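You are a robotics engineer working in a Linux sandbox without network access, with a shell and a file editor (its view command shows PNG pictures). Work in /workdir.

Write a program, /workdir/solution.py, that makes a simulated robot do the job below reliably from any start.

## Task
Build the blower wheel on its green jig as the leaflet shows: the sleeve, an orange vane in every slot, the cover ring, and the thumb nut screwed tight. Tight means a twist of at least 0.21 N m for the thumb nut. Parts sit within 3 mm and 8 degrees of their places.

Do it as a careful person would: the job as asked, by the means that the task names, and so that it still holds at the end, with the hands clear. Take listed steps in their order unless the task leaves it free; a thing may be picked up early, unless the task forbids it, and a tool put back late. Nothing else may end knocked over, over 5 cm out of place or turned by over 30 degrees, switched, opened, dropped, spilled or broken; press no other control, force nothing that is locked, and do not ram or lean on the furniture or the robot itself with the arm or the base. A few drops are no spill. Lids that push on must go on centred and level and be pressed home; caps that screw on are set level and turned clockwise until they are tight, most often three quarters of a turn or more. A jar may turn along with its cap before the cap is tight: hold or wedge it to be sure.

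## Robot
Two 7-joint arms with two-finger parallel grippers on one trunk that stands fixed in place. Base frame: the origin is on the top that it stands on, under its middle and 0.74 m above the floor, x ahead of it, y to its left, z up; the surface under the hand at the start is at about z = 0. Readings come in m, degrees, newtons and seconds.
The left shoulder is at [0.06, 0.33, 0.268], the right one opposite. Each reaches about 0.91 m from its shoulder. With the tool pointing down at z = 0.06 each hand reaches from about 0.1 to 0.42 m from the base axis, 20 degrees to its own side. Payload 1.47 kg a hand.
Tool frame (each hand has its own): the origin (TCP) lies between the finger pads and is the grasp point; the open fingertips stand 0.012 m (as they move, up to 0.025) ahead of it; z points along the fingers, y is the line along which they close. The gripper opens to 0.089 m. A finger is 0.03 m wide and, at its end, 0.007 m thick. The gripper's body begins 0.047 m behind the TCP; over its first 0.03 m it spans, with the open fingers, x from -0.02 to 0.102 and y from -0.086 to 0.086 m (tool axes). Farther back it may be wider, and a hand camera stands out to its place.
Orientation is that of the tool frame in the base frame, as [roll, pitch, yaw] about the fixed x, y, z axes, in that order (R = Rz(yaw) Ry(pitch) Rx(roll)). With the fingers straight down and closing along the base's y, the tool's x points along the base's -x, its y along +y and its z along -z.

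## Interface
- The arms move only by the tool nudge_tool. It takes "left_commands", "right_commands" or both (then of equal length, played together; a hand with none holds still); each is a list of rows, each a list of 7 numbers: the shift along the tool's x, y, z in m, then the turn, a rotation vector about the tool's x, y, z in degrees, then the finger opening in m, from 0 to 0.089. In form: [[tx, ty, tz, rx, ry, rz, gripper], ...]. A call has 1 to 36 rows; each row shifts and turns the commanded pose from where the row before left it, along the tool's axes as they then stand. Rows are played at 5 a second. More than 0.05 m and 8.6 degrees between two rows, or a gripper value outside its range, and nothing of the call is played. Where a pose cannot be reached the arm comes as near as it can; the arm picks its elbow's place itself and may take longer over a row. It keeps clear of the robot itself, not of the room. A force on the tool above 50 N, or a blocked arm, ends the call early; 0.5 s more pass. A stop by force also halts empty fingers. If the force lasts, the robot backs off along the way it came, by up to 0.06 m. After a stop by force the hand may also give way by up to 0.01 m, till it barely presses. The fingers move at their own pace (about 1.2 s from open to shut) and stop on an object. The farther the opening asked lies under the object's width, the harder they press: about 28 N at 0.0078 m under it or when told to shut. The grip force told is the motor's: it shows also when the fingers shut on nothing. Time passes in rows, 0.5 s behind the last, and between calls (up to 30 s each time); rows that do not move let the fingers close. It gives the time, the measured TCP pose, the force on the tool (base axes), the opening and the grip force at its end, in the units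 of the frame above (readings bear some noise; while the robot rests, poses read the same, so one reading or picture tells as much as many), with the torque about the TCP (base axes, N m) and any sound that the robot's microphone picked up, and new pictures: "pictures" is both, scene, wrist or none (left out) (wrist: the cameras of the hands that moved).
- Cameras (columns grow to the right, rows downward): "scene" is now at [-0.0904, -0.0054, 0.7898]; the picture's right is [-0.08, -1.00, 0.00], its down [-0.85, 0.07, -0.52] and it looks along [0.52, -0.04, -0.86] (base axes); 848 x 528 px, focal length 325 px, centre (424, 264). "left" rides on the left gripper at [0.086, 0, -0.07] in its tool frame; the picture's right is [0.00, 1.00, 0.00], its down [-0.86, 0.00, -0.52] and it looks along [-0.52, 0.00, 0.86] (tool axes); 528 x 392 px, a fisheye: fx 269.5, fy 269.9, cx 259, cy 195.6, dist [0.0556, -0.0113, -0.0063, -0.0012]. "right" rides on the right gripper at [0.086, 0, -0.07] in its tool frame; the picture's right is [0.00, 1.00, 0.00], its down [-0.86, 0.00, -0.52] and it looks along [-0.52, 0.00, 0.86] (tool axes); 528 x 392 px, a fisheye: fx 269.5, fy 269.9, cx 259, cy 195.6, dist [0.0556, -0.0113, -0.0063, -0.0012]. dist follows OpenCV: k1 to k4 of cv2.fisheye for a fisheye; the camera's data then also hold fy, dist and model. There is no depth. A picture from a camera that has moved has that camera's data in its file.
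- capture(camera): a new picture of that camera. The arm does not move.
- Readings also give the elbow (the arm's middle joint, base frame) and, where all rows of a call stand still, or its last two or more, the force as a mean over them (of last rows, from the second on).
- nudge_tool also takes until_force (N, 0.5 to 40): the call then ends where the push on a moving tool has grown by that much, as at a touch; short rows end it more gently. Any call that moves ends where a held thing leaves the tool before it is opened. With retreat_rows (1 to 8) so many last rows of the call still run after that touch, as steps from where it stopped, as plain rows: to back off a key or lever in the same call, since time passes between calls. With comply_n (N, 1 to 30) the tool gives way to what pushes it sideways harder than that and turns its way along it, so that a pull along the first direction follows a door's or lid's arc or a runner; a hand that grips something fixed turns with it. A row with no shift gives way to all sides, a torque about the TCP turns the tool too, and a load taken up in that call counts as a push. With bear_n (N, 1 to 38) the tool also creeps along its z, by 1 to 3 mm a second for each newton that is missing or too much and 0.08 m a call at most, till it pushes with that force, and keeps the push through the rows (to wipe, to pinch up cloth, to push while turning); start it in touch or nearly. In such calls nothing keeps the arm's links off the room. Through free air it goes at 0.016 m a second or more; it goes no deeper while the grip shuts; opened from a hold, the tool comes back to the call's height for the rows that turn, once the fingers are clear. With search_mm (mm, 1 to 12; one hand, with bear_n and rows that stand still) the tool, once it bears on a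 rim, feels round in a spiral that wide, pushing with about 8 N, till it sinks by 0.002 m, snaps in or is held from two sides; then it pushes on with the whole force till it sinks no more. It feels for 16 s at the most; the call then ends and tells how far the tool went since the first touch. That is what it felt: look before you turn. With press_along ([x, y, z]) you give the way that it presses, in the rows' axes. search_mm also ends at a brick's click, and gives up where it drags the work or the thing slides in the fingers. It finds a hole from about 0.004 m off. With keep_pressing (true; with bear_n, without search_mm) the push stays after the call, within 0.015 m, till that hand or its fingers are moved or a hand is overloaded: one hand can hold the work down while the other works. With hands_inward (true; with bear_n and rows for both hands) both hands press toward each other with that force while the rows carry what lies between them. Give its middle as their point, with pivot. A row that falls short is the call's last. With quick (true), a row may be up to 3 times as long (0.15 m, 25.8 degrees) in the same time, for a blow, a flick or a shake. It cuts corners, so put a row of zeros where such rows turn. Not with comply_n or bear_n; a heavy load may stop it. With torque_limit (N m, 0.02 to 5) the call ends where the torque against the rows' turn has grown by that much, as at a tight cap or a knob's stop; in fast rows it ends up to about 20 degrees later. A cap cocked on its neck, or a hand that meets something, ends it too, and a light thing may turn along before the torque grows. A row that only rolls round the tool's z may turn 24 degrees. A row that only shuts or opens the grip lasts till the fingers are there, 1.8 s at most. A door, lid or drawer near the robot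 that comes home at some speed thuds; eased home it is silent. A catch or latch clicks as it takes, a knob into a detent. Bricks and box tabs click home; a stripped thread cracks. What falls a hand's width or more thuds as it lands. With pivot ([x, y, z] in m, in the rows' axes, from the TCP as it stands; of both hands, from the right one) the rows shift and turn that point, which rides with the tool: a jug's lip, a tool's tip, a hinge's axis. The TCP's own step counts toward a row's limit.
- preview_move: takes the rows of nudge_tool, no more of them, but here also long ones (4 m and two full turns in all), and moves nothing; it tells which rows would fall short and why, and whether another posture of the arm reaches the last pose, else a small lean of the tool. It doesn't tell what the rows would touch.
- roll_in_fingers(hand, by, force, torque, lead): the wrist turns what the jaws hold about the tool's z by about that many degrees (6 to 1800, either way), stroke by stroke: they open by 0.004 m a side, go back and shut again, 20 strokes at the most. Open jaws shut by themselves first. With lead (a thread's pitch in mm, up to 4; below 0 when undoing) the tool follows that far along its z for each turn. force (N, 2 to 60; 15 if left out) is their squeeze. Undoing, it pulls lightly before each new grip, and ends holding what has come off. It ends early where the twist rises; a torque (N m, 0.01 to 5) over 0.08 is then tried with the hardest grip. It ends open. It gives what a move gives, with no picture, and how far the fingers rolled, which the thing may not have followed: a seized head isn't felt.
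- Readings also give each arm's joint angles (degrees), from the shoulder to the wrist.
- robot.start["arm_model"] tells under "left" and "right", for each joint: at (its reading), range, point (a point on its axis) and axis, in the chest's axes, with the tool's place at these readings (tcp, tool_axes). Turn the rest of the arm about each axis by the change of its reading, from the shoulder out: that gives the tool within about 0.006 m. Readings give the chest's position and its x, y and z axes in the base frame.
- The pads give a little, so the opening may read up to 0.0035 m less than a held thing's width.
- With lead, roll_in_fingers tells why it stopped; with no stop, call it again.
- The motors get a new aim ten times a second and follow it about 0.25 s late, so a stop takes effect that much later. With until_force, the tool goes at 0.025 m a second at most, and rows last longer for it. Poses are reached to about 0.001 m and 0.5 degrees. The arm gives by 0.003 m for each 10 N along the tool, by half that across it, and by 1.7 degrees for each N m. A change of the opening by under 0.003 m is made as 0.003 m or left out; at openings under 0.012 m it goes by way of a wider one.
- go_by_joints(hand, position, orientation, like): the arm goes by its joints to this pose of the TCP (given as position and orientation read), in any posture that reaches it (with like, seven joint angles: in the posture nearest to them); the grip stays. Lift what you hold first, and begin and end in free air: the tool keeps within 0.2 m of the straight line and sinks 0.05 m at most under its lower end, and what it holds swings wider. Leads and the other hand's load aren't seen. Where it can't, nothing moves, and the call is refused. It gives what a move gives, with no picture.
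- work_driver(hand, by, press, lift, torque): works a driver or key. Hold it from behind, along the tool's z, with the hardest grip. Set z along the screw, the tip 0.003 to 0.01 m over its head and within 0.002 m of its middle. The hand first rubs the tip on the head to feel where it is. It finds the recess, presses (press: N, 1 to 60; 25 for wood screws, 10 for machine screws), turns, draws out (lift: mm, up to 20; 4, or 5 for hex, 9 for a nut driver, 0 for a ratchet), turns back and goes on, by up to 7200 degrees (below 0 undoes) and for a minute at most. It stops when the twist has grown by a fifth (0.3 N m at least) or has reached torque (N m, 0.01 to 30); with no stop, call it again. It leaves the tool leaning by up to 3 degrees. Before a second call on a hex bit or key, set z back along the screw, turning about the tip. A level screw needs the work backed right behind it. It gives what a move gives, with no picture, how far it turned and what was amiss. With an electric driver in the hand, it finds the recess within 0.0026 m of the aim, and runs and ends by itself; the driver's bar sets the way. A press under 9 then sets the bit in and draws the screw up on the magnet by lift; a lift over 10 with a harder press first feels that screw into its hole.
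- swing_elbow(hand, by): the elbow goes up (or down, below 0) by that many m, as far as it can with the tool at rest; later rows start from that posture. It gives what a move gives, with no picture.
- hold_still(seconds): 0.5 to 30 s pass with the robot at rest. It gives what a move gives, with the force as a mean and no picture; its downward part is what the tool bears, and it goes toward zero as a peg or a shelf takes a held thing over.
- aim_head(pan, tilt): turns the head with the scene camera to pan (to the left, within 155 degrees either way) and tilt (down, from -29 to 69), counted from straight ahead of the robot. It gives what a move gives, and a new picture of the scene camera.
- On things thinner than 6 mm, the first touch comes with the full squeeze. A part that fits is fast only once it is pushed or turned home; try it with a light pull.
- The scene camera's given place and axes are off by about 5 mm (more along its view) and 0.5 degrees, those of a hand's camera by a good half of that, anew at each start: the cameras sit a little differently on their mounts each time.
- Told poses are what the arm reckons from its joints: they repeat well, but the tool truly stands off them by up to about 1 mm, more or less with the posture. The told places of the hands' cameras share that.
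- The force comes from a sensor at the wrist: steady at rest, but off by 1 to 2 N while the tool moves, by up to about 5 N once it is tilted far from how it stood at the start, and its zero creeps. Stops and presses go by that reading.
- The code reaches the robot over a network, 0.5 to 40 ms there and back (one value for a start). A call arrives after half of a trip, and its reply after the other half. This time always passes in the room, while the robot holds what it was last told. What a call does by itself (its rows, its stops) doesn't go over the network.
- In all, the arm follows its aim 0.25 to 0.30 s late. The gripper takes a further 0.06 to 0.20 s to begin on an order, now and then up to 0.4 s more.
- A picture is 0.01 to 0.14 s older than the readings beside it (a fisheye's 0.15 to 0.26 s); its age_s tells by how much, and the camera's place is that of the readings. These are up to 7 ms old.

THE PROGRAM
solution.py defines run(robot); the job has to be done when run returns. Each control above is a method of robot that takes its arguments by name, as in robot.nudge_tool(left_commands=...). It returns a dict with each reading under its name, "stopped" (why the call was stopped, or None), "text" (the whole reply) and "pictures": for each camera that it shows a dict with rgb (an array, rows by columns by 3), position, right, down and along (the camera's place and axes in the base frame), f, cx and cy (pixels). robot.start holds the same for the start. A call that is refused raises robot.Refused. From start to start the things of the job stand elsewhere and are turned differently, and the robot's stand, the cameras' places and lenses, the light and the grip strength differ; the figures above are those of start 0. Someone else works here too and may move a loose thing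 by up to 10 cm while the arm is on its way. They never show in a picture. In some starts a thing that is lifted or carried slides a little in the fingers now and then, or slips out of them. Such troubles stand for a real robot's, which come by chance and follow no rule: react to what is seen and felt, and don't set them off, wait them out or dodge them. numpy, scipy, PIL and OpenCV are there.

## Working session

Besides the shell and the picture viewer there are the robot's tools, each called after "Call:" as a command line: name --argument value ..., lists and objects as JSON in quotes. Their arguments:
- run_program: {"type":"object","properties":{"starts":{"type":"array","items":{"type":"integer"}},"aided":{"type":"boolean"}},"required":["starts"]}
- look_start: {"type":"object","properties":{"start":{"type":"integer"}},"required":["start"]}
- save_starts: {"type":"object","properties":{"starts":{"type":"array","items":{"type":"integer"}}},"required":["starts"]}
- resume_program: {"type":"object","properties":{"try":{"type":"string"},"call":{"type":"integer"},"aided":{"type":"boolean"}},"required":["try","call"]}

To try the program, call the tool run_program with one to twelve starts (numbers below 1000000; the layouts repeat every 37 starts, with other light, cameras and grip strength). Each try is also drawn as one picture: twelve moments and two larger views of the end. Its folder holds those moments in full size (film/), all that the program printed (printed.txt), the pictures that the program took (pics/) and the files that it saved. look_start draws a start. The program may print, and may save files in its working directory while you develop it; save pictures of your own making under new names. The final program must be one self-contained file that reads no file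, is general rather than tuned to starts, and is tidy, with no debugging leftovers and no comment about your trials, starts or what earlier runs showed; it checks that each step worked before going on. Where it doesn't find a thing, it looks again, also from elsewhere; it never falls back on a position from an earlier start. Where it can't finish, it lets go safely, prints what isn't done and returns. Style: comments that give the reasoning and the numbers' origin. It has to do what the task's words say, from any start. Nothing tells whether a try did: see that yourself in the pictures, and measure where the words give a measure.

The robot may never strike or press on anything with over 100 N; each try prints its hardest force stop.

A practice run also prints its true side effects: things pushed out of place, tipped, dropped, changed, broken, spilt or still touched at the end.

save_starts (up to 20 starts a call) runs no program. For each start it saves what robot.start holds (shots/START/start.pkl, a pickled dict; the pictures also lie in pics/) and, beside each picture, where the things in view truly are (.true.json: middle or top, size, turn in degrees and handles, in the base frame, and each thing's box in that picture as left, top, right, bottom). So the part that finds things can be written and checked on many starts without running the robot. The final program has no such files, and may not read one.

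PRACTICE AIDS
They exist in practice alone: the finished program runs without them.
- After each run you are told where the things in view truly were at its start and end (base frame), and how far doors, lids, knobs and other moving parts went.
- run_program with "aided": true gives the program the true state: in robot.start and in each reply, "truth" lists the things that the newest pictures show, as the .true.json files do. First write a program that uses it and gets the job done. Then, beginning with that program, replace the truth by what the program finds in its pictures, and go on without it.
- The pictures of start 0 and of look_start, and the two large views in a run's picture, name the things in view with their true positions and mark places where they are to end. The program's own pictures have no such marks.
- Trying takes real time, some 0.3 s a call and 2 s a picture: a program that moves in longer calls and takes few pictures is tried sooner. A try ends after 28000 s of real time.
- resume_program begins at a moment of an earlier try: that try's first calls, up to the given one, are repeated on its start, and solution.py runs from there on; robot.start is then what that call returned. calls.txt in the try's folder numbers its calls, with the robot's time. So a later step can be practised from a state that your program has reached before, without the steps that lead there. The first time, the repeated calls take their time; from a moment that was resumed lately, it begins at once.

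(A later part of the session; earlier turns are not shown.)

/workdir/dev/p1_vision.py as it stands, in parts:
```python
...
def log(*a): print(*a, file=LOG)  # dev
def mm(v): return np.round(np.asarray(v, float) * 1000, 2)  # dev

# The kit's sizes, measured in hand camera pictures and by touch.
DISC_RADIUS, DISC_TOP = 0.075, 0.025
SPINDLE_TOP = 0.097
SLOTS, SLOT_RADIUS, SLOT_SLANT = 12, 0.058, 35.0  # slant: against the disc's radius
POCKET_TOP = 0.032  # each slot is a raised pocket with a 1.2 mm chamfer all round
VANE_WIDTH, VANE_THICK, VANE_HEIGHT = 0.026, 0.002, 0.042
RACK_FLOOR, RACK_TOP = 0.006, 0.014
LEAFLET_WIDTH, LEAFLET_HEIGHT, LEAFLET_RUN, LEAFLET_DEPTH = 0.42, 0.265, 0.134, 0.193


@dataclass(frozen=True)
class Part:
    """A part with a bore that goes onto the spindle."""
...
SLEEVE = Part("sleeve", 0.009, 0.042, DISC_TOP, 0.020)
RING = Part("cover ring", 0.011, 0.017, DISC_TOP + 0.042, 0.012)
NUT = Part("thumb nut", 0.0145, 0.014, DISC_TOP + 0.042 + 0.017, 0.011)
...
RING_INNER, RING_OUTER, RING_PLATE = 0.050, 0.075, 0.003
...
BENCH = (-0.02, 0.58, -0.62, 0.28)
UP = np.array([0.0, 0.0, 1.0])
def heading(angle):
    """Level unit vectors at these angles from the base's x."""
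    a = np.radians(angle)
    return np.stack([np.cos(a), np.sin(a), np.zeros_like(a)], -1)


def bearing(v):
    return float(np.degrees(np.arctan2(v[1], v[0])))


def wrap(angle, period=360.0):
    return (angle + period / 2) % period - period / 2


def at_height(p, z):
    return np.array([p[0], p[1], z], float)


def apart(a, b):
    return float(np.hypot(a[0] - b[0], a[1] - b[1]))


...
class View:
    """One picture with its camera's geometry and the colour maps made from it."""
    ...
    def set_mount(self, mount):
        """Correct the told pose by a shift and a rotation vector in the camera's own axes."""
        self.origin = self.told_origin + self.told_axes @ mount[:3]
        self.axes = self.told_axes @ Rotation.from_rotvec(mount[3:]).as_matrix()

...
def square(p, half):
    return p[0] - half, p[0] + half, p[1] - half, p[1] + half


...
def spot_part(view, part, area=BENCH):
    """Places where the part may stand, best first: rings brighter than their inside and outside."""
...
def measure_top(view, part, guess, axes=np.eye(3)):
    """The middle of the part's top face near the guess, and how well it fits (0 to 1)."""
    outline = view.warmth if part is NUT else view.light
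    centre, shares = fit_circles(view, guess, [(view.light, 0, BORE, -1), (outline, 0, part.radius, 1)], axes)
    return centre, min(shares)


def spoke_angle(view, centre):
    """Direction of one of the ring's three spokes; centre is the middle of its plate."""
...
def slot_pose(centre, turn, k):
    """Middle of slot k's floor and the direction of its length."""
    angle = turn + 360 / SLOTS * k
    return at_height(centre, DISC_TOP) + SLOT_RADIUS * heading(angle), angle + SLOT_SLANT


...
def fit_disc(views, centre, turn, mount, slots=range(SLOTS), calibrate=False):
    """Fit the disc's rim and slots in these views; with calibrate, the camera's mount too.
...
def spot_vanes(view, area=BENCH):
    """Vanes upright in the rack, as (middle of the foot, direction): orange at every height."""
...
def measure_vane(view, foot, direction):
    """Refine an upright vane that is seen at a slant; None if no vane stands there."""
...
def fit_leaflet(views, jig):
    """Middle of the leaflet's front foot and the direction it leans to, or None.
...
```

View /tmp/m.png

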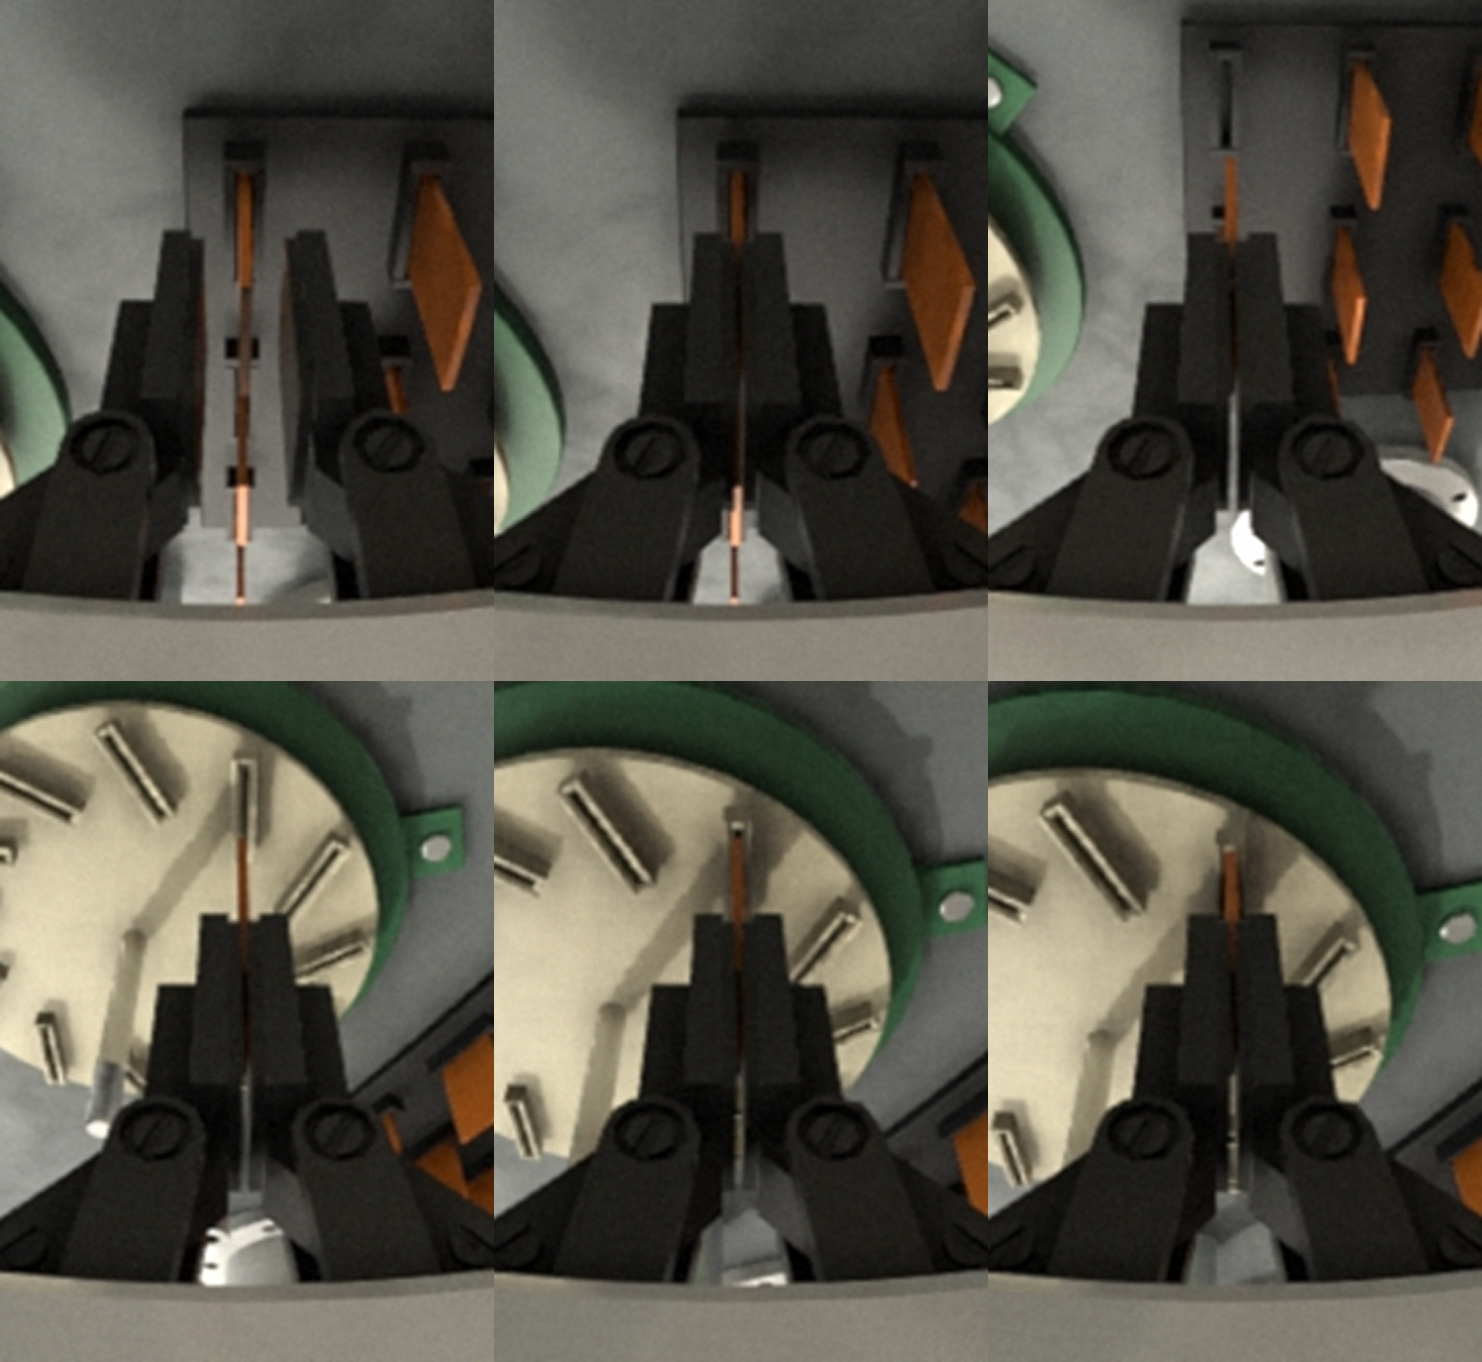

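```bash
cd /workdir; cat > dev/p2_motion.py <<'E'


# ------------------------------------------------------------------ moving

SHOULDER = np.array([0.06, -0.33, 0.0])  # the right arm's foot
WIDE = 0.089  # the gripper's full opening
TIP = 0.025  # fingertips ahead of the TCP at openings up to 0.04
TRAVEL = 0.16  # TCP height at which a held vane or ring clears the spindle
# The elbow folds no further once the wrist is this near the shoulder's axis, so nearer
# places are reached by leaning the wrist outward. WRIST is its distance from the TCP.
FOLD, WRIST = 0.18, 0.265


class Trouble(Exception):
    """A step did not work out."""


@dataclass(frozen=True)
class Pose:
    """A TCP place, the direction in which the camera lies from it, and the wrist's lean that way.

    The yaw is not wrapped, so that it also tells how far the last joint is wound.
    """
    place: np.ndarray
    yaw: float
    lean: float = 0.0

    @property
    def axes(self):
        return Rotation.from_euler("xyz", [180, self.lean, self.yaw], degrees=True).as_matrix()

    @property
    def winding(self):
        """About the last joint's angle, which ends at 175 degrees either way."""
        return bearing(self.place - SHOULDER) - self.yaw

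    @property
    def in_reach(self):
        wrist = self.place - WRIST * self.axes[:, 2]
        return apart(wrist, SHOULDER) > FOLD and abs(self.winding) < 155

    def at(self, z):
        return Pose(at_height(self.place, z), self.yaw, self.lean)

    def moved(self, shift):
        return Pose(self.place + shift, self.yaw, self.lean)


def unwound(place, yaw):
    """The same direction, given so that the last joint is wound least."""
    return bearing(place - SHOULDER) + wrap(yaw - bearing(place - SHOULDER))


def arc(start, goal):
    """Poses on the way from start to goal that swing round the shoulder, not past it."""
    def polar(pose):
        return np.array([apart(pose.place, SHOULDER), bearing(pose.place - SHOULDER), pose.place[2], pose.yaw, pose.lean])

    a, b = polar(start), polar(goal)
    count = int(max(abs(b - a) / [0.04, 2.3 / max(a[0], b[0]), 0.04, 7.5, 7.5])) + 1
    return [Pose(SHOULDER + r * heading(angle) + z * UP, yaw, lean)
            for r, angle, z, yaw, lean in np.linspace(a, b, count + 1)[1:]]


class Hand:
    """One arm. Rows are steps from the commanded pose, so that pose is kept track of here."""

    def __init__(self, robot, side):
        self.robot, self.side = robot, side
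        self.take(robot.start)
        self.place, self.axes = self.felt_place, self.felt_axes
        self.asked = min(self.opening, WIDE)
        unwrapped = bearing(self.place - SHOULDER) - robot.start[side + "_joint angles"][6]
        self.pose = Pose(self.place, unwrapped + wrap(bearing(self.axes[:, 0]) - unwrapped))

    def take(self, reply):
        def reading(name):
            return np.array(reply[f"{self.side}_{name}"], float)

        self.felt_place = reading("position")
        self.felt_axes = Rotation.from_euler("xyz", reading("orientation"), degrees=True).as_matrix()
        self.force, self.torque = reading("wrist_force"), reading("ft_torque")
        self.opening = float(reading("opening"))
        self.reply = reply  # dev

    def settle(self, reply):
        """After a call that moved the hand by itself, go on from where it is."""
        self.take(reply)
        self.place, self.axes = self.felt_place, self.felt_axes
        yaw = self.pose.yaw + wrap(bearing(self.axes[:, 0]) - self.pose.yaw)
        self.pose = Pose(self.place, yaw, self.pose.lean)

    def rows(self, poses, opening, step=0.045):
        rows, ends, place, axes = [], [], self.place, self.axes
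        for pose in poses:
            turn = Rotation.from_matrix(axes.T @ pose.axes).as_rotvec()
            count = int(max(np.linalg.norm(pose.place - place) / step, np.degrees(np.linalg.norm(turn)) / 8.4)) + 1
            shift = (pose.place - place) / count
            for _ in range(count):
                rows.append([float(v) for v in (*(shift @ axes), *np.degrees(turn / count), opening)])
                place, axes = place + shift, axes @ Rotation.from_rotvec(turn / count).as_matrix()
                ends.append((place, axes, pose))
        return rows, ends

    def reaches(self, *poses):
        rows, _ = self.rows(poses, self.asked)
        text = self.robot.preview_move(**{self.side + "_commands": rows[:36]})["text"]
        if "fall short" in text: log('   preview:', text[:300].replace('\n', ' '))  # dev
        return "fall short" not in text

    def follow(self, poses, opening=None, rest=0, step=0.045, **options):
        """Go through the poses; returns why the hand stopped on the way, or None."""
        self.asked = self.asked if opening is None else opening
        rows, ends = self.rows(poses, self.asked, step)
        rows += [[0.0] * 6 + [self.asked]] * rest
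        ends += [(self.place, self.axes, self.pose) if not ends else ends[-1]] * rest
        for first in range(0, len(rows), 36):
            reply = self.robot.nudge_tool(**{self.side + "_commands": rows[first:first + 36]}, **options)
            self.take(reply)
            self.place, self.axes, self.pose = ends[:first + 36][-1]
            miss = self.felt_place - self.place
            log(f"  {CALLS[0]} t={reply['time_s']:.0f} p={mm(self.felt_place)} y={self.pose.yaw:.0f} l={self.pose.lean:.0f} e={mm(miss).round(1)} F={self.force} T={self.torque} op={self.opening} q7={reply[self.side + '_joint angles'][6]}", (reply['stopped'] or '')[:150])  # dev
            if reply["stopped"] or "bear_n" in options or np.linalg.norm(miss) > 0.006:
                self.settle(reply)
                return reply["stopped"] or (None if "bear_n" in options else "the arm fell short")
            # Each move ends some 0.3 mm off by chance, so a reading corrects the track only in part.
            if np.linalg.norm(self.force) < 2.5:
                self.place = self.place + 0.35 * miss
                self.axes = self.axes @ Rotation.from_rotvec(
                    0.35 * Rotation.from_matrix(self.axes.T @ self.felt_axes).as_rotvec()).as_matrix()
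        return None

    def go(self, *poses, **options):
        """A move through free air, where any stop is a trouble."""
        stop = self.follow(poses, **options)
        if stop:
            raise Trouble(f"a move was cut short ({stop})")

    def lower(self, pose, force=4.0, step=0.002):
        """Feel the way to the pose; returns how far above it the hand met something."""
        stop = self.follow([pose], step=step, until_force=force)
        return max(self.felt_place[2] - pose.place[2], 0.0) if stop else 0.0

    def grip(self, opening):
        self.follow([], opening, rest=2)
E
cat > dev/p3_job.py <<'E'


# ------------------------------------------------------------------ keeping clear

def hand_outline(opening):
    """Points on the gripper in its tool frame: fingers, their links, camera, body and wrist."""
    finger = [(0.0, TIP), (0.007, TIP), (0.010, 0.005), (0.018, -0.020), (0.034, -0.036), (0.042, -0.050)]
    points = [(x, side * (opening / 2 + y), z) for x in (-0.015, 0, 0.015) for side in (-1, 1) for y, z in finger]
    points += [(x, y, z) for x in (0.04, 0.07, 0.102) for y in (-0.025, 0, 0.025) for z in (-0.047, -0.09)]
    points += [(*(0.055 * heading(a)[:2]), z) for a in range(0, 360, 30) for z in (-0.08, -0.14, -0.20, -0.27)]
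    return np.array(points)


def leaflet_gap(points, leaflet):
    foot, direction = leaflet
    back, left = (points - foot) @ heading(direction), (points - foot) @ heading(direction + 90)
    front = (points[:, 2] * LEAFLET_RUN - back * LEAFLET_HEIGHT) / np.hypot(LEAFLET_RUN, LEAFLET_HEIGHT)
    # The next kit's leaflet goes on where this one ends on the left.
    return np.max([front, -left - LEAFLET_WIDTH / 2, points[:, 2] - LEAFLET_HEIGHT], axis=0)


# ------------------------------------------------------------------ the job

class Builder:
    def __init__(self, robot):
        self.robot = robot
        self.hand = Hand(robot, "right")
        self.mount = np.zeros(6)
        self.disc = self.leaflet = None
        self.turn = 0.0
        self.loose = {}  # part: middle of its top, where it was last seen
        self.racked = []  # (middle of the foot, direction) of the vanes in the rack
        self.filled = []  # numbers of the slots that hold a vane
        self.mounted = []

    # ---- looking and getting about

    def look(self, tag=''):
        reply = self.robot.capture(camera="right")
        save(reply, self, tag)  # dev
        return View(reply["pictures"]["right"], self.mount)

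    def posts(self, skip=None):
        """What stands on the bench, as upright cylinders: (middle, radius, height)."""
        top = DISC_TOP + VANE_HEIGHT if self.filled else POCKET_TOP
        posts = [(SHOULDER, 0.063, 0.015), (SHOULDER, 0.05, 0.4), (np.zeros(3), 0.045, 0.8),
                 (self.disc, 0.085, DISC_TOP), (self.disc, DISC_RADIUS, top), (self.disc, 0.015, 0.1)]
        for foot, _ in self.racked:
            posts += [(foot, VANE_WIDTH / 2, RACK_FLOOR + VANE_HEIGHT)]
        posts += [(foot, 0.024, RACK_TOP) for foot in self.rack]
        for part, place in self.loose.items():
            if part is not skip:
                posts += [(place, part.radius, part.height)] + [(place, RING_OUTER, RING_PLATE)] * (part is RING)
        return posts

    def clearance(self, pose, opening, skip=None):
        points = pose.place + hand_outline(opening) @ pose.axes.T
        gaps = [np.maximum(np.linalg.norm(points[:, :2] - middle[:2], axis=1) - radius, points[:, 2] - height).min()
                for middle, radius, height in self.posts(skip)]
        return min(*gaps, leaflet_gap(points, self.leaflet).min())

    def roomy(self, pose):
        """The nearest upright pose where the hand can turn all round, clear of leaflet and shoulder."""
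        place = at_height(pose.place, max(pose.place[2], TRAVEL))
        if self.leaflet:
            foot, direction = self.leaflet
            sweep = 0.12 - (place[2] + 0.047) * LEAFLET_RUN / LEAFLET_HEIGHT
            if place[2] < 0.23:
                place = place - heading(direction) * max((place - foot) @ heading(direction) + sweep + 0.02, 0)
        reach = apart(place, SHOULDER)
        place = at_height(SHOULDER + (place - SHOULDER) * max(0.22 / reach, 1), place[2])
        return Pose(place, pose.yaw)

    def travel(self, goal, opening=None, rest=0):
        """Up, over and down to the goal."""
        start = self.hand.pose
        up, over = (pose.at(max(pose.place[2], TRAVEL)) for pose in (start, goal))
        way = [up, over]
        if apart(start.place, goal.place) > 0.06 or abs(start.yaw - goal.yaw) > 20:
            way = [up, self.roomy(up), self.roomy(over), over]
        if opening is not None and start.place[2] < TRAVEL - 0.04:
            self.hand.go(up)
        poses = [up] + [pose for a, b in zip(way, way[1:]) for pose in arc(a, b)] + [goal]
        self.hand.go(*poses, opening=opening, rest=rest)

    def viewpoint(self, target, z=0.125):
        """A pose from which the camera looks nearly straight down on the target."""
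        options = []
        for yaw in range(0, 360, 15):
            for back in (0.045, 0.02, -0.005, -0.03):
                place = at_height(target - back * heading(yaw), z)
                pose = Pose(place, unwound(place, yaw))
                if pose.in_reach:
                    cost = abs(pose.yaw - self.hand.pose.yaw) / 180 + abs(back - 0.045) * 30
                    options.append((cost - 100 * min(self.clearance(pose, WIDE), 0.02), pose))
        if not options:
            return Pose(at_height(self.roomy(Pose(target, 0)).place, z + 0.03), bearing(target - SHOULDER))
        return min(options, key=lambda option: option[0])[1]

    # ---- finding out where things are

    def park_left_arm(self):
        """The left hand starts over the bench: up above the leaflet, then off to its own side."""
        left = Hand(self.robot, "left")
        x, y, _ = left.place
        left.go(*(Pose(np.array(p), left.pose.yaw) for p in ((x - 0.03, y, 0.34), (0.36, 0.1, 0.34), (0.25, 0.45, 0.34))))

    def survey(self):
        """Three overlapping views of the bench, from above the leaflet's top edge."""
        views = []
        for y in sorted((-0.40, -0.19, 0.03), reverse=bool(self.hand.place[1] > -0.19)):
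            self.travel(Pose(np.array([0.35, y, 0.25]), 0.0), WIDE, rest=3)
            views.append(self.look('survey'))
        return views

    def set_up(self):
        self.park_left_arm()
        scene = View(self.robot.capture(camera="scene")["pictures"]["scene"])
        start = self.hand.pose.at(0.32)
        self.hand.go(start, *arc(start, Pose(np.array([0.35, -0.40, 0.30]), 0.0)))
        views = self.survey()
        jigs = [jig for jig in map(spot_jig, views + [scene]) if jig is not None]
        if not jigs:
            raise Trouble("the green jig is not to be seen")
        jig = np.median(jigs, axis=0)
        self.leaflet = fit_leaflet([scene] + views, jig)

        # Views from all round tell the camera's shift; the far ones tell how it is turned.
        near = []
        for yaw in (-70, 10, 90, 170):
            self.travel(Pose(at_height(jig, 0.14) - 0.025 * heading(yaw), yaw), rest=3)
            near.append(self.look('disc'))
        self.disc, self.turn, self.mount, share = fit_disc(near, jig, 0.0, self.mount, calibrate=True)
        self.disc, self.turn, self.mount, share = fit_disc(near + views, self.disc, self.turn, self.mount, calibrate=True)
        log('disc', mm(self.disc), self.turn, mm(self.mount[:3]), np.degrees(self.mount[3:]), share)  # dev
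        log('   ', [(mm(r[0] - self.disc)[:2], round(r[1], 2), round(r[3], 2)) for r in (fit_disc([v], self.disc, self.turn, self.mount) for v in near)])  # dev
        for view in views + near:
            view.set_mount(self.mount)
        self.take_stock(views, near)

    def take_stock(self, views, more=()):
        seen = [vane for view in (*views, *more) for vane in spot_vanes(view)
                if leaflet_gap(vane[0][None], self.leaflet)[0] > 0.01 and apart(vane[0], self.disc) > 0.09]
        self.racked = []
        for foot, direction in seen:
            same = [other for other in seen if apart(other[0], foot) < 0.012]
            if len(same) > 1 and all(apart(foot, known) > 0.012 for known, _ in self.racked):
                turn = np.median([wrap(d - direction, 180) for _, d in same])
                self.racked.append((np.median([f for f, _ in same], axis=0), direction + turn))
        self.rack = [foot for foot, _ in self.racked]
        log('vanes', len(self.racked), [(mm(f)[:2].round(), round(d)) for f, d in self.racked])  # dev
        for part in (RING, NUT, SLEEVE):
            if part not in self.mounted:
                found = [c for view in (*views, *more) for c in self.candidates(view, part)]
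                votes = [(sum(s for s, other in found if apart(place, other) < 0.012), place) for _, place in found]
                if votes:
                    self.loose[part] = max(votes, key=lambda vote: vote[0])[1]
                log(part.name, [(round(s, 2), mm(p)[:2].round()) for s, p in found])  # dev

    def candidates(self, view, part, area=BENCH):
        """Places where the part seems to stand, less those where something else is known to be."""
        others = [(place, 0.03) for other, place in self.loose.items() if other is not part and part is SLEEVE]
        others += [(self.disc, 0.09), (SHOULDER, 0.068)] + [(foot, 0.02) for foot in self.rack]
        return [(score, place) for score, place in spot_part(view, part, area)
                if all(apart(place, middle) > radius for middle, radius in others)
                and leaflet_gap(at_height(place, 0)[None], self.leaflet)[0] > 0.005]

    def measure(self, view, part, near, within):
        for _, guess in self.candidates(view, part, square(near, within))[:3]:
            top, fit = measure_top(view, part, guess)
            log('   measure', part.name, mm(guess), mm(top), round(fit, 2))  # dev
            if fit > 0.45:
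                self.loose[part] = top
                return top
        return None

    def find(self, part):
        """Look closely where the part was last seen; if it is not there, look over the whole bench."""
        for _ in range(3):
            if part in self.loose:
                self.travel(self.viewpoint(self.loose[part]), WIDE, rest=3)
                view = self.look(part.name[-3:])
                if self.measure(view, part, self.loose[part], 0.13) is not None:
                    return view
                del self.loose[part]
            self.take_stock(self.survey())
        raise Trouble(f"the {part.name} is not to be found")

    # ---- sleeve, ring and nut

    def grasps(self, part, top, opening, yaws):
        """Poses for taking the part from above: upright if it can be, and with room all round."""
        options = []
        for lean in (0, 8, 14, 20, 26, 32):
            for yaw in yaws:
                pose = Pose(top, unwound(top, yaw), lean)
                # A leaning fingertip's lower corner must not come nearer to the table.
                pose = pose.moved(-(part.hold - 0.015 * np.sin(np.radians(lean))) * UP - TIP * pose.axes[:, 2])
                room = self.clearance(pose, opening, part)
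                if pose.in_reach and room > 0.002:
                    options.append((lean / 10 + abs(pose.winding) / 300 - 100 * min(room, 0.02), pose))
        return [pose for _, pose in sorted(options, key=lambda option: option[0])]

    def pick(self, part):
        """Take the part from the table; returns the middle of its top and its axes in the tool frame."""
        hand, opening = self.hand, 2 * part.radius + 0.02
        for _ in range(5):
            view = self.find(part)
            top, yaws = self.loose[part], range(0, 360, 15)
            spoke = 0.0
            if part is RING:
                spoke = spoke_angle(view, at_height(top, RING_PLATE))
            options = self.grasps(part, top, opening, yaws)
            if not options:
                raise Trouble(f"the {part.name} lies out of reach")
            for grasp in options[:6]:
                self.travel(grasp.moved(0.055 * UP), opening, rest=3)
                if hand.reaches(grasp):
                    break
            seen = self.measure(self.look('hover'), part, top, 0.02)
            if seen is None or apart(seen, top) > 0.006:
                continue
            grasp = grasp.moved(seen - top)
            hand.go(grasp.moved(0.045 * UP))
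            if hand.lower(grasp, step=0.004) > 0.001:
                continue
            hand.follow([], rest=2)
            top = self.measure(self.look('down'), part, seen, 0.012)
            if top is None or apart(top, seen) > 0.003:
                continue
            hand.grip(0.0)
            if abs(hand.opening - 2 * part.radius) > 0.004:
                hand.grip(opening)
                continue
            top, fit = measure_top(self.look('gripped'), part, top)
            held = (top - hand.felt_place) @ hand.felt_axes
            log('   held', mm(held), fit)  # dev
            del self.loose[part]
            hand.go(grasp.moved(0.01 * UP), step=0.004)
            return held, spoke - grasp.yaw
        raise Trouble(f"the {part.name} could not be gripped")

    def mount_part(self, part):
        hand = self.hand
        held, spoke = self.pick(part)
        lean = hand.pose.lean
        yaws = [-spoke + 120 * k for k in range(3)] if part is RING else [bearing(self.disc - SHOULDER)]
        yaw = min((unwound(self.disc, yaw) for yaw in yaws), key=lambda yaw: abs(yaw - bearing(self.disc - SHOULDER)))
        pose = Pose(self.disc, yaw, lean)
        pose = Pose(at_height(self.disc, SPINDLE_TOP + part.height) - pose.axes @ (held * [1, 0, 1]), yaw, lean)
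        self.travel(pose.moved(0.004 * UP), rest=3)
        view = self.look('over')
        top, fit = measure_top(view, part, hand.felt_place + hand.felt_axes @ held)
        log('   held now', mm((top - hand.felt_place) @ hand.felt_axes), fit)  # dev
        seat = pose.moved((part.seat - SPINDLE_TOP) * UP)
        left = hand.lower(seat, step=0.001)
        log('   left', mm(left))  # dev
        if left > 0.003:
            hand.follow([], rest=2, bear_n=6, search_mm=3, press_along=[float(v) for v in -UP @ hand.axes])
            log(hand.reply['text'][:400])  # dev
            left = hand.felt_place[2] - seat.place[2]
            log('   left', mm(left), 'moved', mm(hand.felt_place - seat.place))  # dev
        self.look('seated')
        if part is NUT:
            for _ in range(3):
                reply = self.robot.roll_in_fingers(hand="right", by=1800, force=15, torque=0.32, lead=1.25)
                hand.settle(reply)
                log(reply['text'][:700], '\n   left', mm(hand.felt_place - seat.place))  # dev
                self.look('rolled')
        hand.grip(2 * part.radius + 0.012)
        self.mounted.append(part)

    # ---- vanes

    def set_vane(self, k):
        hand = self.hand
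        middle, direction = slot_pose(self.disc, self.turn, k)
        hang = TIP - 0.0145 + VANE_HEIGHT  # the vane's foot under the TCP
        options = []
        for index, (foot, facing) in enumerate(self.racked):
            for lean in (0, 8, 14, 20):
                for a in (0, 180):
                    for b in (0, 180):
                        poses = [Pose(p, unwound(p, yaw), lean) for p, yaw in ((foot, facing + a), (middle, direction + b))]
                        poses = [p.moved((VANE_HEIGHT - 0.0145) * UP - TIP * p.axes[:, 2]) for p in poses]
                        if all(p.in_reach for p in poses):
                            options.append((lean / 10 + sum(abs(p.winding) for p in poses) / 200 + 8 * apart(foot, SHOULDER), index, *poses))
        _, index, grasp, seat = min(options, key=lambda option: option[0])
        foot, facing = self.racked.pop(index)
        side = heading(grasp.yaw + 90) * 0.035
        side = max((side, -side), key=lambda s: apart(grasp.place + s, SHOULDER))
        self.travel(grasp.moved(0.05 * UP + side), 0.024, rest=3)
        found = measure_vane(self.look('rack'), foot, facing)
        log('   vane', k, mm(foot), found and (mm(found[0] - foot), found[1]))  # dev
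        grasp = Pose(grasp.place + found[0] - foot, grasp.yaw + wrap(found[1] - facing, 180), grasp.lean)
        hand.go(grasp.moved(0.05 * UP), grasp.moved(0.025 * UP))
        hand.lower(grasp, step=0.004)
        hand.grip(0.0)
        self.look('vgrip')
        hand.go(grasp.moved(0.012 * UP), step=0.004)
        self.travel(seat.moved(0.014 * UP), rest=3)
        view = self.look('vover')
        r = fit_disc([view], self.disc, self.turn, self.mount, [j for j in range(SLOTS) if j != k and j not in self.filled])  # dev
        log('   local', mm(slot_pose(r[0], r[1], k)[0] - middle), r[3])  # dev
        left = hand.lower(seat.moved(-0.002 * UP), step=0.001)
        log('   VANE', k, 'left', mm(left - 0.002))  # dev
        hand.grip(0.0125)
        self.filled.append(k)
        hand.go(seat.moved(0.03 * UP), step=0.01)


def run(robot):
    robot = Counted(robot)  # dev
    builder = Builder(robot)
    builder.set_up()
    builder.mount_part(SLEEVE)
    for k in range(SLOTS):
        builder.set_vane((k - 3) % SLOTS)
    builder.mount_part(RING)
    builder.mount_part(NUT)
    builder.travel(builder.hand.pose.at(0.2), WIDE, rest=2)
    builder.look('end')
E
python3 - <<'E'
s=open('/workdir/dev/p1_vision.py').read()
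s=s.replace('''def mm(v): return np.round(np.asarray(v, float) * 1000, 2)  # dev
''','''def mm(v): return np.round(np.asarray(v, float) * 1000, 2)  # dev
CALLS = [0]  # dev
class Counted:  # dev
    def __init__(s, r): s._r = r  # dev
    def __getattr__(s, n):  # dev
        a = getattr(s._r, n)  # dev
        if n in ('start', 'Refused'): return a  # dev
        def f(**k): CALLS[0] += 1; return a(**k)  # dev
        return f  # dev
def save(reply, b, tag):  # dev
    log(f'  {CALLS[0]} look', tag)  # dev
    d = dict(tag=tag, place=b.hand.felt_place, axes=b.hand.felt_axes, mount=b.mount, disc=b.disc, turn=b.turn, truth=reply.get('truth'))  # dev
    pickle.dump(d, open(f'm{CALLS[0]:03d}.pkl', 'wb'))  # dev
''')
open('/workdir/dev/p1_vision.py','w').write(s)
s=open('/workdir/dev/p3_job.py').read()
s=s.replace("        self.filled = []  # numbers","        self.rack = []  # where the rack's pockets are\n        self.filled = []  # numbers")
open('/workdir/dev/p3_job.py','w').write(s)
E
cat > dev/build.sh <<'E'
#!/bin/bash
cd /workdir
cat dev/p1_vision.py dev/p2_motion.py dev/p3_job.py > solution.py
if [ "$1" = final ]; then sed -i '/# dev$/d' solution.py; fi
python3 -m py_compile solution.py && (python3 -m pyflakes solution.py 2>/dev/null; wc -l solution.py)
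E
chmod +x dev/build.sh; dev/build.sh
```

```text
896 solution.py
```

Call:
run_program --starts '[1,2,4]'

```text
start 1: the program crashed; ended at 95 s after 48 calls; force stops 0; side effects: none; picture: runs/010_start1/film.png
truly, at the start (base frame, m): orange vane middle [0.234, -0.363, 0.027], turned 0.0 degrees; orange vane middle [0.234, -0.401, 0.027], turned 0.0 degrees; orange vane middle [0.234, -0.439, 0.027], turned 0.0 degrees; orange vane middle [0.234, -0.477, 0.027], turned 0.0 degrees; orange vane middle [0.29, -0.363, 0.027], turned 0.0 degrees; orange vane middle [0.29, -0.401, 0.027], turned 0.0 degrees; orange vane middle [0.29, -0.439, 0.027], turned 0.0 degrees; orange vane middle [0.29, -0.477, 0.027], turned 0.0 degrees; orange vane middle [0.346, -0.363, 0.027], turned 0.0 degrees; orange vane middle [0.346, -0.401, 0.027], turned 0.0 degrees; orange vane middle [0.346, -0.439, 0.027], turned 0.0 degrees; orange vane middle [0.346, -0.477, 0.027], turned 0.0 degrees; spacer sleeve middle [0.393, -0.149, 0.021], turned 23.0 degrees; cover ring middle [0.333, -0.003, 0.009], turned -174.0 degrees; thumb nut middle [0.124, -0.433, 0.007], turned -49.0 degrees; leaflet middle [0.571, -0.246, 0.133], turned -93.0 degrees
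truly, at the end (base frame, m): orange vane middle [0.234, -0.363, 0.027], turned 0.0 degrees; orange vane middle [0.234, -0.401, 0.027], turned 0.0 degrees; orange vane middle [0.234, -0.439, 0.027], turned 0.0 degrees; orange vane middle [0.234, -0.477, 0.027], turned 0.0 degrees; orange vane middle [0.29, -0.363, 0.027], turned 0.0 degrees; orange vane middle [0.29, -0.401, 0.027], turned 0.0 degrees; orange vane middle [0.29, -0.439, 0.027], turned 0.0 degrees; orange vane middle [0.29, -0.477, 0.027], turned 0.0 degrees; orange vane middle [0.276, -0.284, 0.046], turned -55.0 degrees; orange vane middle [0.346, -0.401, 0.027], turned 0.0 degrees; orange vane middle [0.346, -0.439, 0.027], turned 0.0 degrees; orange vane middle [0.346, -0.477, 0.027], turned 0.0 degrees; spacer sleeve middle [0.275, -0.226, 0.046], turned 18.0 degrees; cover ring middle [0.333, -0.003, 0.009], turned -174.0 degrees; thumb nut middle [0.124, -0.433, 0.007], turned -49.0 degrees; wheel disc middle [0.275, -0.225, 0.053], turned -90.0 degrees
Traceback (most recent call last):
  File "solution.py", line 892, in run
    builder.set_vane((k - 3) % SLOTS)
    ~~~~~~~~~~~~~~~~^^^^^^^^^^^^^^^^^
  File "solution.py", line 862, in set_vane
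    _, index, grasp, seat = min(options, key=lambda option: option[0])
                            ~~~^^^^^^^^^^^^^^^^^^^^^^^^^^^^^^^^^^^^^^^
ValueError: min() iterable argument is empty

start 2: the program crashed; ended at 174 s after 101 calls; force stops 0; side effects: none; picture: runs/010_start2/film.png
truly, at the start (base frame, m): orange vane middle [0.234, -0.313, 0.027], turned 0.0 degrees; orange vane middle [0.234, -0.351, 0.027], turned 0.0 degrees; orange vane middle [0.234, -0.389, 0.027], turned 0.0 degrees; orange vane middle [0.234, -0.427, 0.027], turned 0.0 degrees; orange vane middle [0.29, -0.313, 0.027], turned 0.0 degrees; orange vane middle [0.29, -0.351, 0.027], turned 0.0 degrees; orange vane middle [0.29, -0.389, 0.027], turned 0.0 degrees; orange vane middle [0.29, -0.427, 0.027], turned 0.0 degrees; orange vane middle [0.346, -0.313, 0.027], turned 0.0 degrees; orange vane middle [0.346, -0.351, 0.027], turned 0.0 degrees; orange vane middle [0.346, -0.389, 0.027], turned 0.0 degrees; orange vane middle [0.346, -0.427, 0.027], turned 0.0 degrees; spacer sleeve middle [0.436, -0.167, 0.021], turned -161.0 degrees; cover ring middle [0.222, 0.014, 0.009], turned 101.0 degrees; thumb nut middle [0.36, 0.068, 0.007], turned -3.0 degrees; leaflet middle [0.57, -0.141, 0.133], turned -88.0 degrees
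truly, at the end (base frame, m): orange vane middle [0.305, -0.226, 0.046], turned -25.0 degrees; orange vane middle [0.234, -0.351, 0.027], turned 0.0 degrees; orange vane middle [0.234, -0.389, 0.027], turned 0.0 degrees; orange vane middle [0.234, -0.427, 0.027], turned 0.0 degrees; orange vane middle [0.29, -0.313, 0.027], turned 0.0 degrees; orange vane middle [0.275, -0.233, 0.046], turned -55.0 degrees; orange vane middle [0.29, -0.389, 0.027], turned 0.0 degrees; orange vane middle [0.29, -0.427, 0.027], turned 0.0 degrees; orange vane middle [0.325, -0.204, 0.046], turned 5.0 degrees; orange vane middle [0.333, -0.175, 0.046], turned 35.0 degrees; orange vane middle [0.346, -0.389, 0.027], turned 0.0 degrees; orange vane middle [0.314, -0.17, 0.043], turned -115.0 degrees; spacer sleeve middle [0.276, -0.175, 0.046], turned 147.0 degrees; cover ring middle [0.222, 0.014, 0.009], turned 101.0 degrees; thumb nut middle [0.36, 0.068, 0.007], turned -3.0 degrees; wheel disc middle [0.275, -0.175, 0.053], turned -90.0 degrees
Traceback (most recent call last):
  File "solution.py", line 892, in run
    builder.set_vane((k - 3) % SLOTS)
    ~~~~~~~~~~~~~~~~^^^^^^^^^^^^^^^^^
  File "solution.py", line 862, in set_vane
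    _, index, grasp, seat = min(options, key=lambda option: option[0])
                            ~~~^^^^^^^^^^^^^^^^^^^^^^^^^^^^^^^^^^^^^^^
ValueError: min() iterable argument is empty

start 4: the program crashed; ended at 171 s after 101 calls; force stops 0; side effects: none; picture: runs/010_start4/film.png
truly, at the start (base frame, m): orange vane middle [0.234, -0.313, 0.027], turned 0.0 degrees; orange vane middle [0.234, -0.351, 0.027], turned 0.0 degrees; orange vane middle [0.234, -0.389, 0.027], turned 0.0 degrees; orange vane middle [0.234, -0.427, 0.027], turned 0.0 degrees; orange vane middle [0.29, -0.313, 0.027], turned 0.0 degrees; orange vane middle [0.29, -0.351, 0.027], turned 0.0 degrees; orange vane middle [0.29, -0.389, 0.027], turned 0.0 degrees; orange vane middle [0.29, -0.427, 0.027], turned 0.0 degrees; orange vane middle [0.346, -0.313, 0.027], turned 0.0 degrees; orange vane middle [0.346, -0.351, 0.027], turned 0.0 degrees; orange vane middle [0.346, -0.389, 0.027], turned 0.0 degrees; orange vane middle [0.346, -0.427, 0.027], turned 0.0 degrees; spacer sleeve middle [0.125, -0.127, 0.021], turned -48.0 degrees; cover ring middle [0.26, 0.029, 0.009], turned -79.0 degrees; thumb nut middle [0.486, -0.347, 0.007], turned 107.0 degrees; leaflet middle [0.505, -0.074, 0.133], turned -85.0 degrees
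truly, at the end (base frame, m): orange vane middle [0.234, -0.313, 0.027], turned 0.0 degrees; orange vane middle [0.234, -0.351, 0.027], turned 0.0 degrees; orange vane middle [0.234, -0.389, 0.027], turned 0.0 degrees; orange vane middle [0.234, -0.427, 0.027], turned 0.0 degrees; orange vane middle [0.26, -0.211, 0.043], turned 125.0 degrees; orange vane middle [0.281, -0.214, 0.043], turned 155.0 degrees; orange vane middle [0.29, -0.389, 0.027], turned 0.0 degrees; orange vane middle [0.29, -0.427, 0.027], turned 0.0 degrees; orange vane middle [0.325, -0.204, 0.046], turned 5.0 degrees; orange vane middle [0.333, -0.175, 0.046], turned 35.0 degrees; orange vane middle [0.346, -0.389, 0.027], turned 0.0 degrees; orange vane middle [0.325, -0.146, 0.046], turned 65.0 degrees; spacer sleeve middle [0.275, -0.175, 0.046], turned -76.0 degrees; cover ring middle [0.26, 0.029, 0.009], turned -79.0 degrees; thumb nut middle [0.486, -0.347, 0.007], turned 107.0 degrees; wheel disc middle [0.275, -0.175, 0.053], turned -90.0 degrees
Traceback (most recent call last):
  File "solution.py", line 892, in run
    builder.set_vane((k - 3) % SLOTS)
    ~~~~~~~~~~~~~~~~^^^^^^^^^^^^^^^^^
  File "solution.py", line 862, in set_vane
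    _, index, grasp, seat = min(options, key=lambda option: option[0])
                            ~~~^^^^^^^^^^^^^^^^^^^^^^^^^^^^^^^^^^^^^^^
ValueError: min() iterable argument is empty
```

```bash
cd /workdir; head -48 runs/010_start4/log.txt | cut -c1-260; for s in 1 2 4; do echo == $s; grep -E "^disc|^vanes|^    \[|vane [0-9]|VANE|local|left|held" runs/010_start$s/log.txt | cut -c1-330 | sed 's/array//g'; done
```

```text
  1 t=4 p=[250.2 449.8 341.1] y=180 l=0 e=[ 0.2 -0.2  1.1] F=[0.2 0.2 0.1] T=[-0.03  0.03  0.  ] op=0.089 q7=-160.4 
  3 t=10 p=[ 349.7 -399.8  299.5] y=0 l=0 e=[-0.3  0.2 -0.5] F=[-0.1 -0.1  0. ] T=[ 0.03 -0.02  0.  ] op=0.089 q7=-22.5 
  4 t=12 p=[ 349.7 -400.3  250.3] y=0 l=0 e=[-0.3 -0.3  0.3] F=[0.1 0.2 0.2] T=[-0.03  0.01  0.  ] op=0.089 q7=-22.8 
  5 look survey
  6 t=15 p=[ 350.1 -190.5  250.3] y=0 l=0 e=[ 0.1 -0.5  0.3] F=[ 0.2  0.1 -0.1] T=[-0.02  0.03  0.  ] op=0.089 q7=3.5 
  7 look survey
  8 t=18 p=[350.7  29.9 251.4] y=0 l=0 e=[ 0.7 -0.1  1.4] F=[ 0.1  0.1 -0.3] T=[-0.01  0.01  0.  ] op=0.089 q7=37.1 
  9 look survey
leaflet [ 0.4131 -0.0848  4.9458] 1.779244303703308
  10 t=23 p=[ 278.2 -155.6  140.2] y=-70 l=0 e=[ 0.8 -0.1  0.2] F=[ 0.1 -0.2 -0.1] T=[0.02 0.01 0.  ] op=0.089 q7=72.4 
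  11 look disc
  12 t=27 p=[ 261.3 -183.7  139.7] y=10 l=0 e=[-0.1 -0.4 -0.3] F=[ 0.   0.3 -0.3] T=[-0.04  0.    0.  ] op=0.089 q7=2.2 
  13 look disc
  14 t=31 p=[ 286.1 -204.   139.7] y=90 l=0 e=[ 0.1 -0.  -0.3] F=[-0.3  0.  -0.1] T=[ 0.01 -0.03  0.  ] op=0.089 q7=-70.0 
  15 look disc
  16 t=36 p=[ 310.7 -183.8  139.8] y=170 l=0 e=[ 0.1 -0.5 -0.2] F=[ 0.   0.1 -0.1] T=[-0.01  0.    0.  ] op=0.089 q7=-139.4 
  17 look disc
disc [ 275.44 -175.     25.  ] -0.11646945790426107 [ 0.04  2.8  -0.21] [-0.3037 -0.1836 -0.2118] 0.7238095238095238
    [(array([-0.07, -0.02]), 0.02, 0.93), (array([-0.08, -0.01]), -0.04, 0.91), (array([0.  , 0.07]), -0.21, 0.93), (array([ 0.06, -0.08]), -0.23, 0.94)]
vanes 5 [(array([ 291., -352.]), 0), (array([ 291., -313.]), 1), (array([ 346., -426.]), 1), (array([ 347., -351.]), 1), (array([ 346., -313.]), 1)]
cover ring [(0.53, array([259.,  28.])), (0.53, array([259.,  31.])), (0.51, array([256.,  25.])), (0.55, array([259.,  28.])), (0.54, array([256.,  31.])), (0.49, array([262.,  22.]))]
thumb nut [(0.56, array([ 481., -347.])), (1.0, array([ 486., -346.])), (0.97, array([ 482., -344.])), (0.51, array([ 484., -342.]))]
sleeve [(0.42, array([ 125., -126.])), (0.33, array([275.,  -7.])), (0.41, array([ 125., -125.])), (0.06, array([215., 222.])), (0.06, array([214., 117.])), (0.06, array([215., 239.])), (0.48, array([ 126., -127.])), (0.39, array([265.,  -6.])), (0.41, array([
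  18 t=43 p=[ 168.2 -137.7  124.8] y=165 l=0 e=[-0.3 -0.  -0.2] F=[ 0.1 -0.4 -0.3] T=[0.06 0.02 0.01] op=0.089 q7=-116.0 
  19 look eve
   measure sleeve [ 127. -126.   42.] [ 125.78 -126.13   42.  ] 1.0
  20 t=48 p=[ 125.8 -126.6  101.8] y=75 l=0 e=[ 0.  -0.5 -0.2] F=[ 0.   0.2 -0.2] T=[-0.02 -0.01  0.01] op=0.0381 q7=-30.9 
  22 look hover
   measure sleeve [ 125.78 -126.13   42.  ] [ 125.64 -126.27   42.  ] 1.0
  23 t=50 p=[ 125.7 -126.3   92.1] y=75 l=0 e=[ 0.1 -0.   0.1] F=[-0.4 -0.2 -0.1] T=[ 0.03 -0.06  0.01] op=0.0381 q7=-28.2 
  24 t=52 p=[ 125.9 -125.8   46.3] y=75 l=0 e=[ 0.3  0.5 -0.7] F=[-0.1  0.1 -0.2] T=[-0.02 -0.02  0.01] op=0.0381 q7=-21.6 
  25 t=53 p=[ 126.  -125.8   46.5] y=75 l=0 e=[ 0.3  0.3 -0.3] F=[-0.1  0.2 -0.1] T=[-0.03 -0.02  0.01] op=0.0381 q7=-21.6 
  26 look down
   measure sleeve [ 125.64 -127.27   42.  ] [ 125.77 -126.26   42.  ] 0.97
  27 t=55 p=[ 126.  -125.8   46.5] y=75 l=0 e=[ 0.2  0.2 -0.2] F=[-0.1  0.3 -0.1] T=[-0.04 -0.01  0.01] op=0.0176 q7=-21.6 
  28 look gripped
   held [-0.71 -0.05  4.5 ] 0.7166666666666667
  29 t=56 p=[ 126.  -126.4   56.5] y=75 l=0 e=[ 0.4 -0.1 -0.5] F=[ 0.1  0.1 -0.5] T=[0.   0.02 0.02] op=0.0176 q7=-21.4 
  30 t=60 p=[ 276.  -174.7  147.8] y=36 l=0 e=[-0.  -0.1  0.3] F=[-0.2  0.1 -0.3] T=[-0.01 -0.04  0.01] op=0.0176 q7=-8.7 
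  31 look over
   held now [-0.75 -0.1   4.5 ] 0.8666666666666667
  32 t=67 p=[ 275.5 -173.8  111.8] y=36 l=0 e=[-0.5  0.8 -0.2] F=[-0.3  0.2 -0.8] T=[-0.02 -0.04  0.01] op=0.0176 q7=-8.5 
  33 t=75 p=[ 275.7 -174.5   75.8] y=36 l=0 e=[-0.3  0.1 -0.6] F=[ 0.   0.1 -0.5] T=[-0.01  0.    0.01] op=0.0176 q7=-8.3 
  34 t=77 p=[ 275.8 -174.1   71.5] y=36 l=0 e=[-0.2  0.5  0. ] F=[0.2 0.3 0.4] T=[-0.03  0.    0.02] op=0.0163 q7=-8.2 stopped in row 5 (right hand): the force on the tool changed by as much as was asked; the commanded pose now lies on the row's line, as far a
   left 0.0
  35 look seated
  36 t=78 p=[ 275.8 -174.1   71.4] y=36 l=0 e=[ 0.   0.  -0.1] F=[0.  0.2 0. ] T=[-0.03  0.    0.02] op=0.0301 q7=-8.2 
  37 t=79 p=[ 276.  -174.8  159.9] y=36 l=0 e=[ 0.2 -0.7 -0.1] F=[ 0.3  0.1 -0.9] T=[-0.01  0.04  0.01] op=0.0301 q7=-9.0 
== 1
disc [ 274.86 -224.84   25.  ] -0.0652787610301429 [-1.1   0.28 -2.23] [-0.1074  0.1344 -0.0743] 0.7702380952380953
    [(([ 0.12, -0.03]), -0.11, 0.88), (([-0.17, -0.13]), 0.03, 0.93), (([ 0.05, -0.1 ]), -0.03, 0.88), (([-0.11,  0.12]), -0.18, 0.89)]
vanes 1 [(([ 345., -362.]), 0)]
   held [-0.75 -0.67  5.5 ] 0.9166666666666666
   held now [-1.2  -0.32  5.5 ] 0.8833333333333333
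   left 53.8
  33 t=75 p=[ 275.9 -225.6   72.3] y=26 l=0 e=[ -0.4  -1.2 -54. ] F=[-0.5  0.6  0.9] T=[0.01 0.02 0.  ] op=0.0177 q7=-0.4 stopped in row 2 (right hand): it sank and bears again, or is held from two sides; the commanded pose is now the measured one
left_position: [0.2504, 0.45, 0.3407]
left_orientation: [180.0, 0.0, 180.0]
left_wrist_force: [0.1, -0.1, 0.2]
left_mean force: [0.14, 0.01, 0.1]
left_ft_torque: [0.01, 0.01, -0.01]
left_opening: 0.0887
left_grip_force: 0.0
left_joint angles: [43.4, -72.0, -32.0, 133.9, -32.7, 111.5, -160.8]
left_elbow: [-0.1139, 0.5321, 0.4008]
   left -0.2 moved [ 0.36 -1.09 -0.2 ]
   vane 9 [ 345.23 -362.48    6.  ] (([-0.59,  0.22,  0.  ]), np.float64(-0.18213672060414335))
   local [ 0.3  -0.18  0.  ] 0.4583333333333333
   VANE 9 left 6.2
== 2
disc [ 274.74 -175.1    25.  ] -0.07114767459447446 [-2.4   2.06 -1.31] [-0.0884  0.0619 -0.0662] 0.7666666666666667
    [(([-0.08, -0.09]), -0.06, 0.89), (([-0.07,  0.06]), -0.03, 0.91), (([ 0.02, -0.  ]), -0.1, 0.9), (([ 0.05, -0.01]), -0.15, 0.93)]
vanes 5 [(([ 237., -313.]), 0), (([ 291., -352.]), -1), (([ 346., -351.]), 1), (([ 346., -313.]), 0), (([ 347., -426.]), 1)]
   held [-0.94  0.41  5.7 ] 0.9166666666666666
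   held now [-0.23  0.04  5.7 ] 0.8666666666666667
   left 0.3
   vane 9 [ 290.9  -351.65    6.  ] (([-1.93,  1.  ,  0.  ]), np.float64(-0.2593360546825673))
   local [ 0.69 -0.    0.  ] 0.525
   VANE 9 left 5.9
   vane 10 [ 236.69 -312.99    6.  ] (([-3.35, -0.22,  0.  ]), np.float64(0.17717552788882726))
   local [0.64 0.34 0.  ] 0.49166666666666664
   VANE 10 left 5.64
   vane 11 [ 345.81 -312.7     6.  ] (([-0.91, -0.75,  0.  ]), np.float64(0.6853882117812854))
   local [0.63 0.36 0.  ] 0.45
   VANE 11 left -0.4
   vane 0 [ 345.76 -350.91    6.  ] (([-1.08,  0.37,  0.  ]), np.float64(0.1454178904255678))
   local [ 0.29 -0.02  0.  ] 0.5083333333333333
   VANE 0 left 5.0
   vane 1 [ 347.01 -426.26    6.  ] (([-2.3 , -0.55,  0.  ]), np.float64(0.09636704116245955))
   local [ 0.03 -0.14  0.  ] 0.425
   VANE 1 left 6.7
== 4
disc [ 275.44 -175.     25.  ] -0.11646945790426107 [ 0.04  2.8  -0.21] [-0.3037 -0.1836 -0.2118] 0.7238095238095238
    [(([-0.07, -0.02]), 0.02, 0.93), (([-0.08, -0.01]), -0.04, 0.91), (([0.  , 0.07]), -0.21, 0.93), (([ 0.06, -0.08]), -0.23, 0.94)]
vanes 5 [(([ 291., -352.]), 0), (([ 291., -313.]), 1), (([ 346., -426.]), 1), (([ 347., -351.]), 1), (([ 346., -313.]), 1)]
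   held [-0.71 -0.05  4.5 ] 0.7166666666666667
   held now [-0.75 -0.1   4.5 ] 0.8666666666666667
   left 0.0
   vane 9 [ 291.49 -313.47    6.  ] (([-2.75,  0.1 ,  0.  ]), np.float64(-0.2495837752291854))
   local [0.02 0.17 0.  ] 0.5
   VANE 9 left 7.0
   vane 10 [ 291.2  -351.56    6.  ] (([-1.91,  0.78,  0.  ]), np.float64(-0.35719899293541957))
   local [0.06 0.22 0.  ] 0.525
   VANE 10 left 6.4
   vane 11 [ 345.99 -312.91    6.  ] (([-0.94, -0.56,  0.  ]), np.float64(-0.16189105295373474))
   local [-0.16  0.28  0.  ] 0.475
   VANE 11 left 6.1
   vane 0 [ 347.01 -351.18    6.  ] (([-1.96,  0.01,  0.  ]), np.float64(-0.3167885409724039))
   local [-0.13  0.51  0.  ] 0.525
   VANE 0 left 6.7
   vane 1 [ 345.69 -426.07    6.  ] (([-0.53, -1.1 ,  0.  ]), np.float64(-0.16230681727427126))
   local [-0.14  0.18  0.  ] 0.44166666666666665
   VANE 1 left 7.0
```

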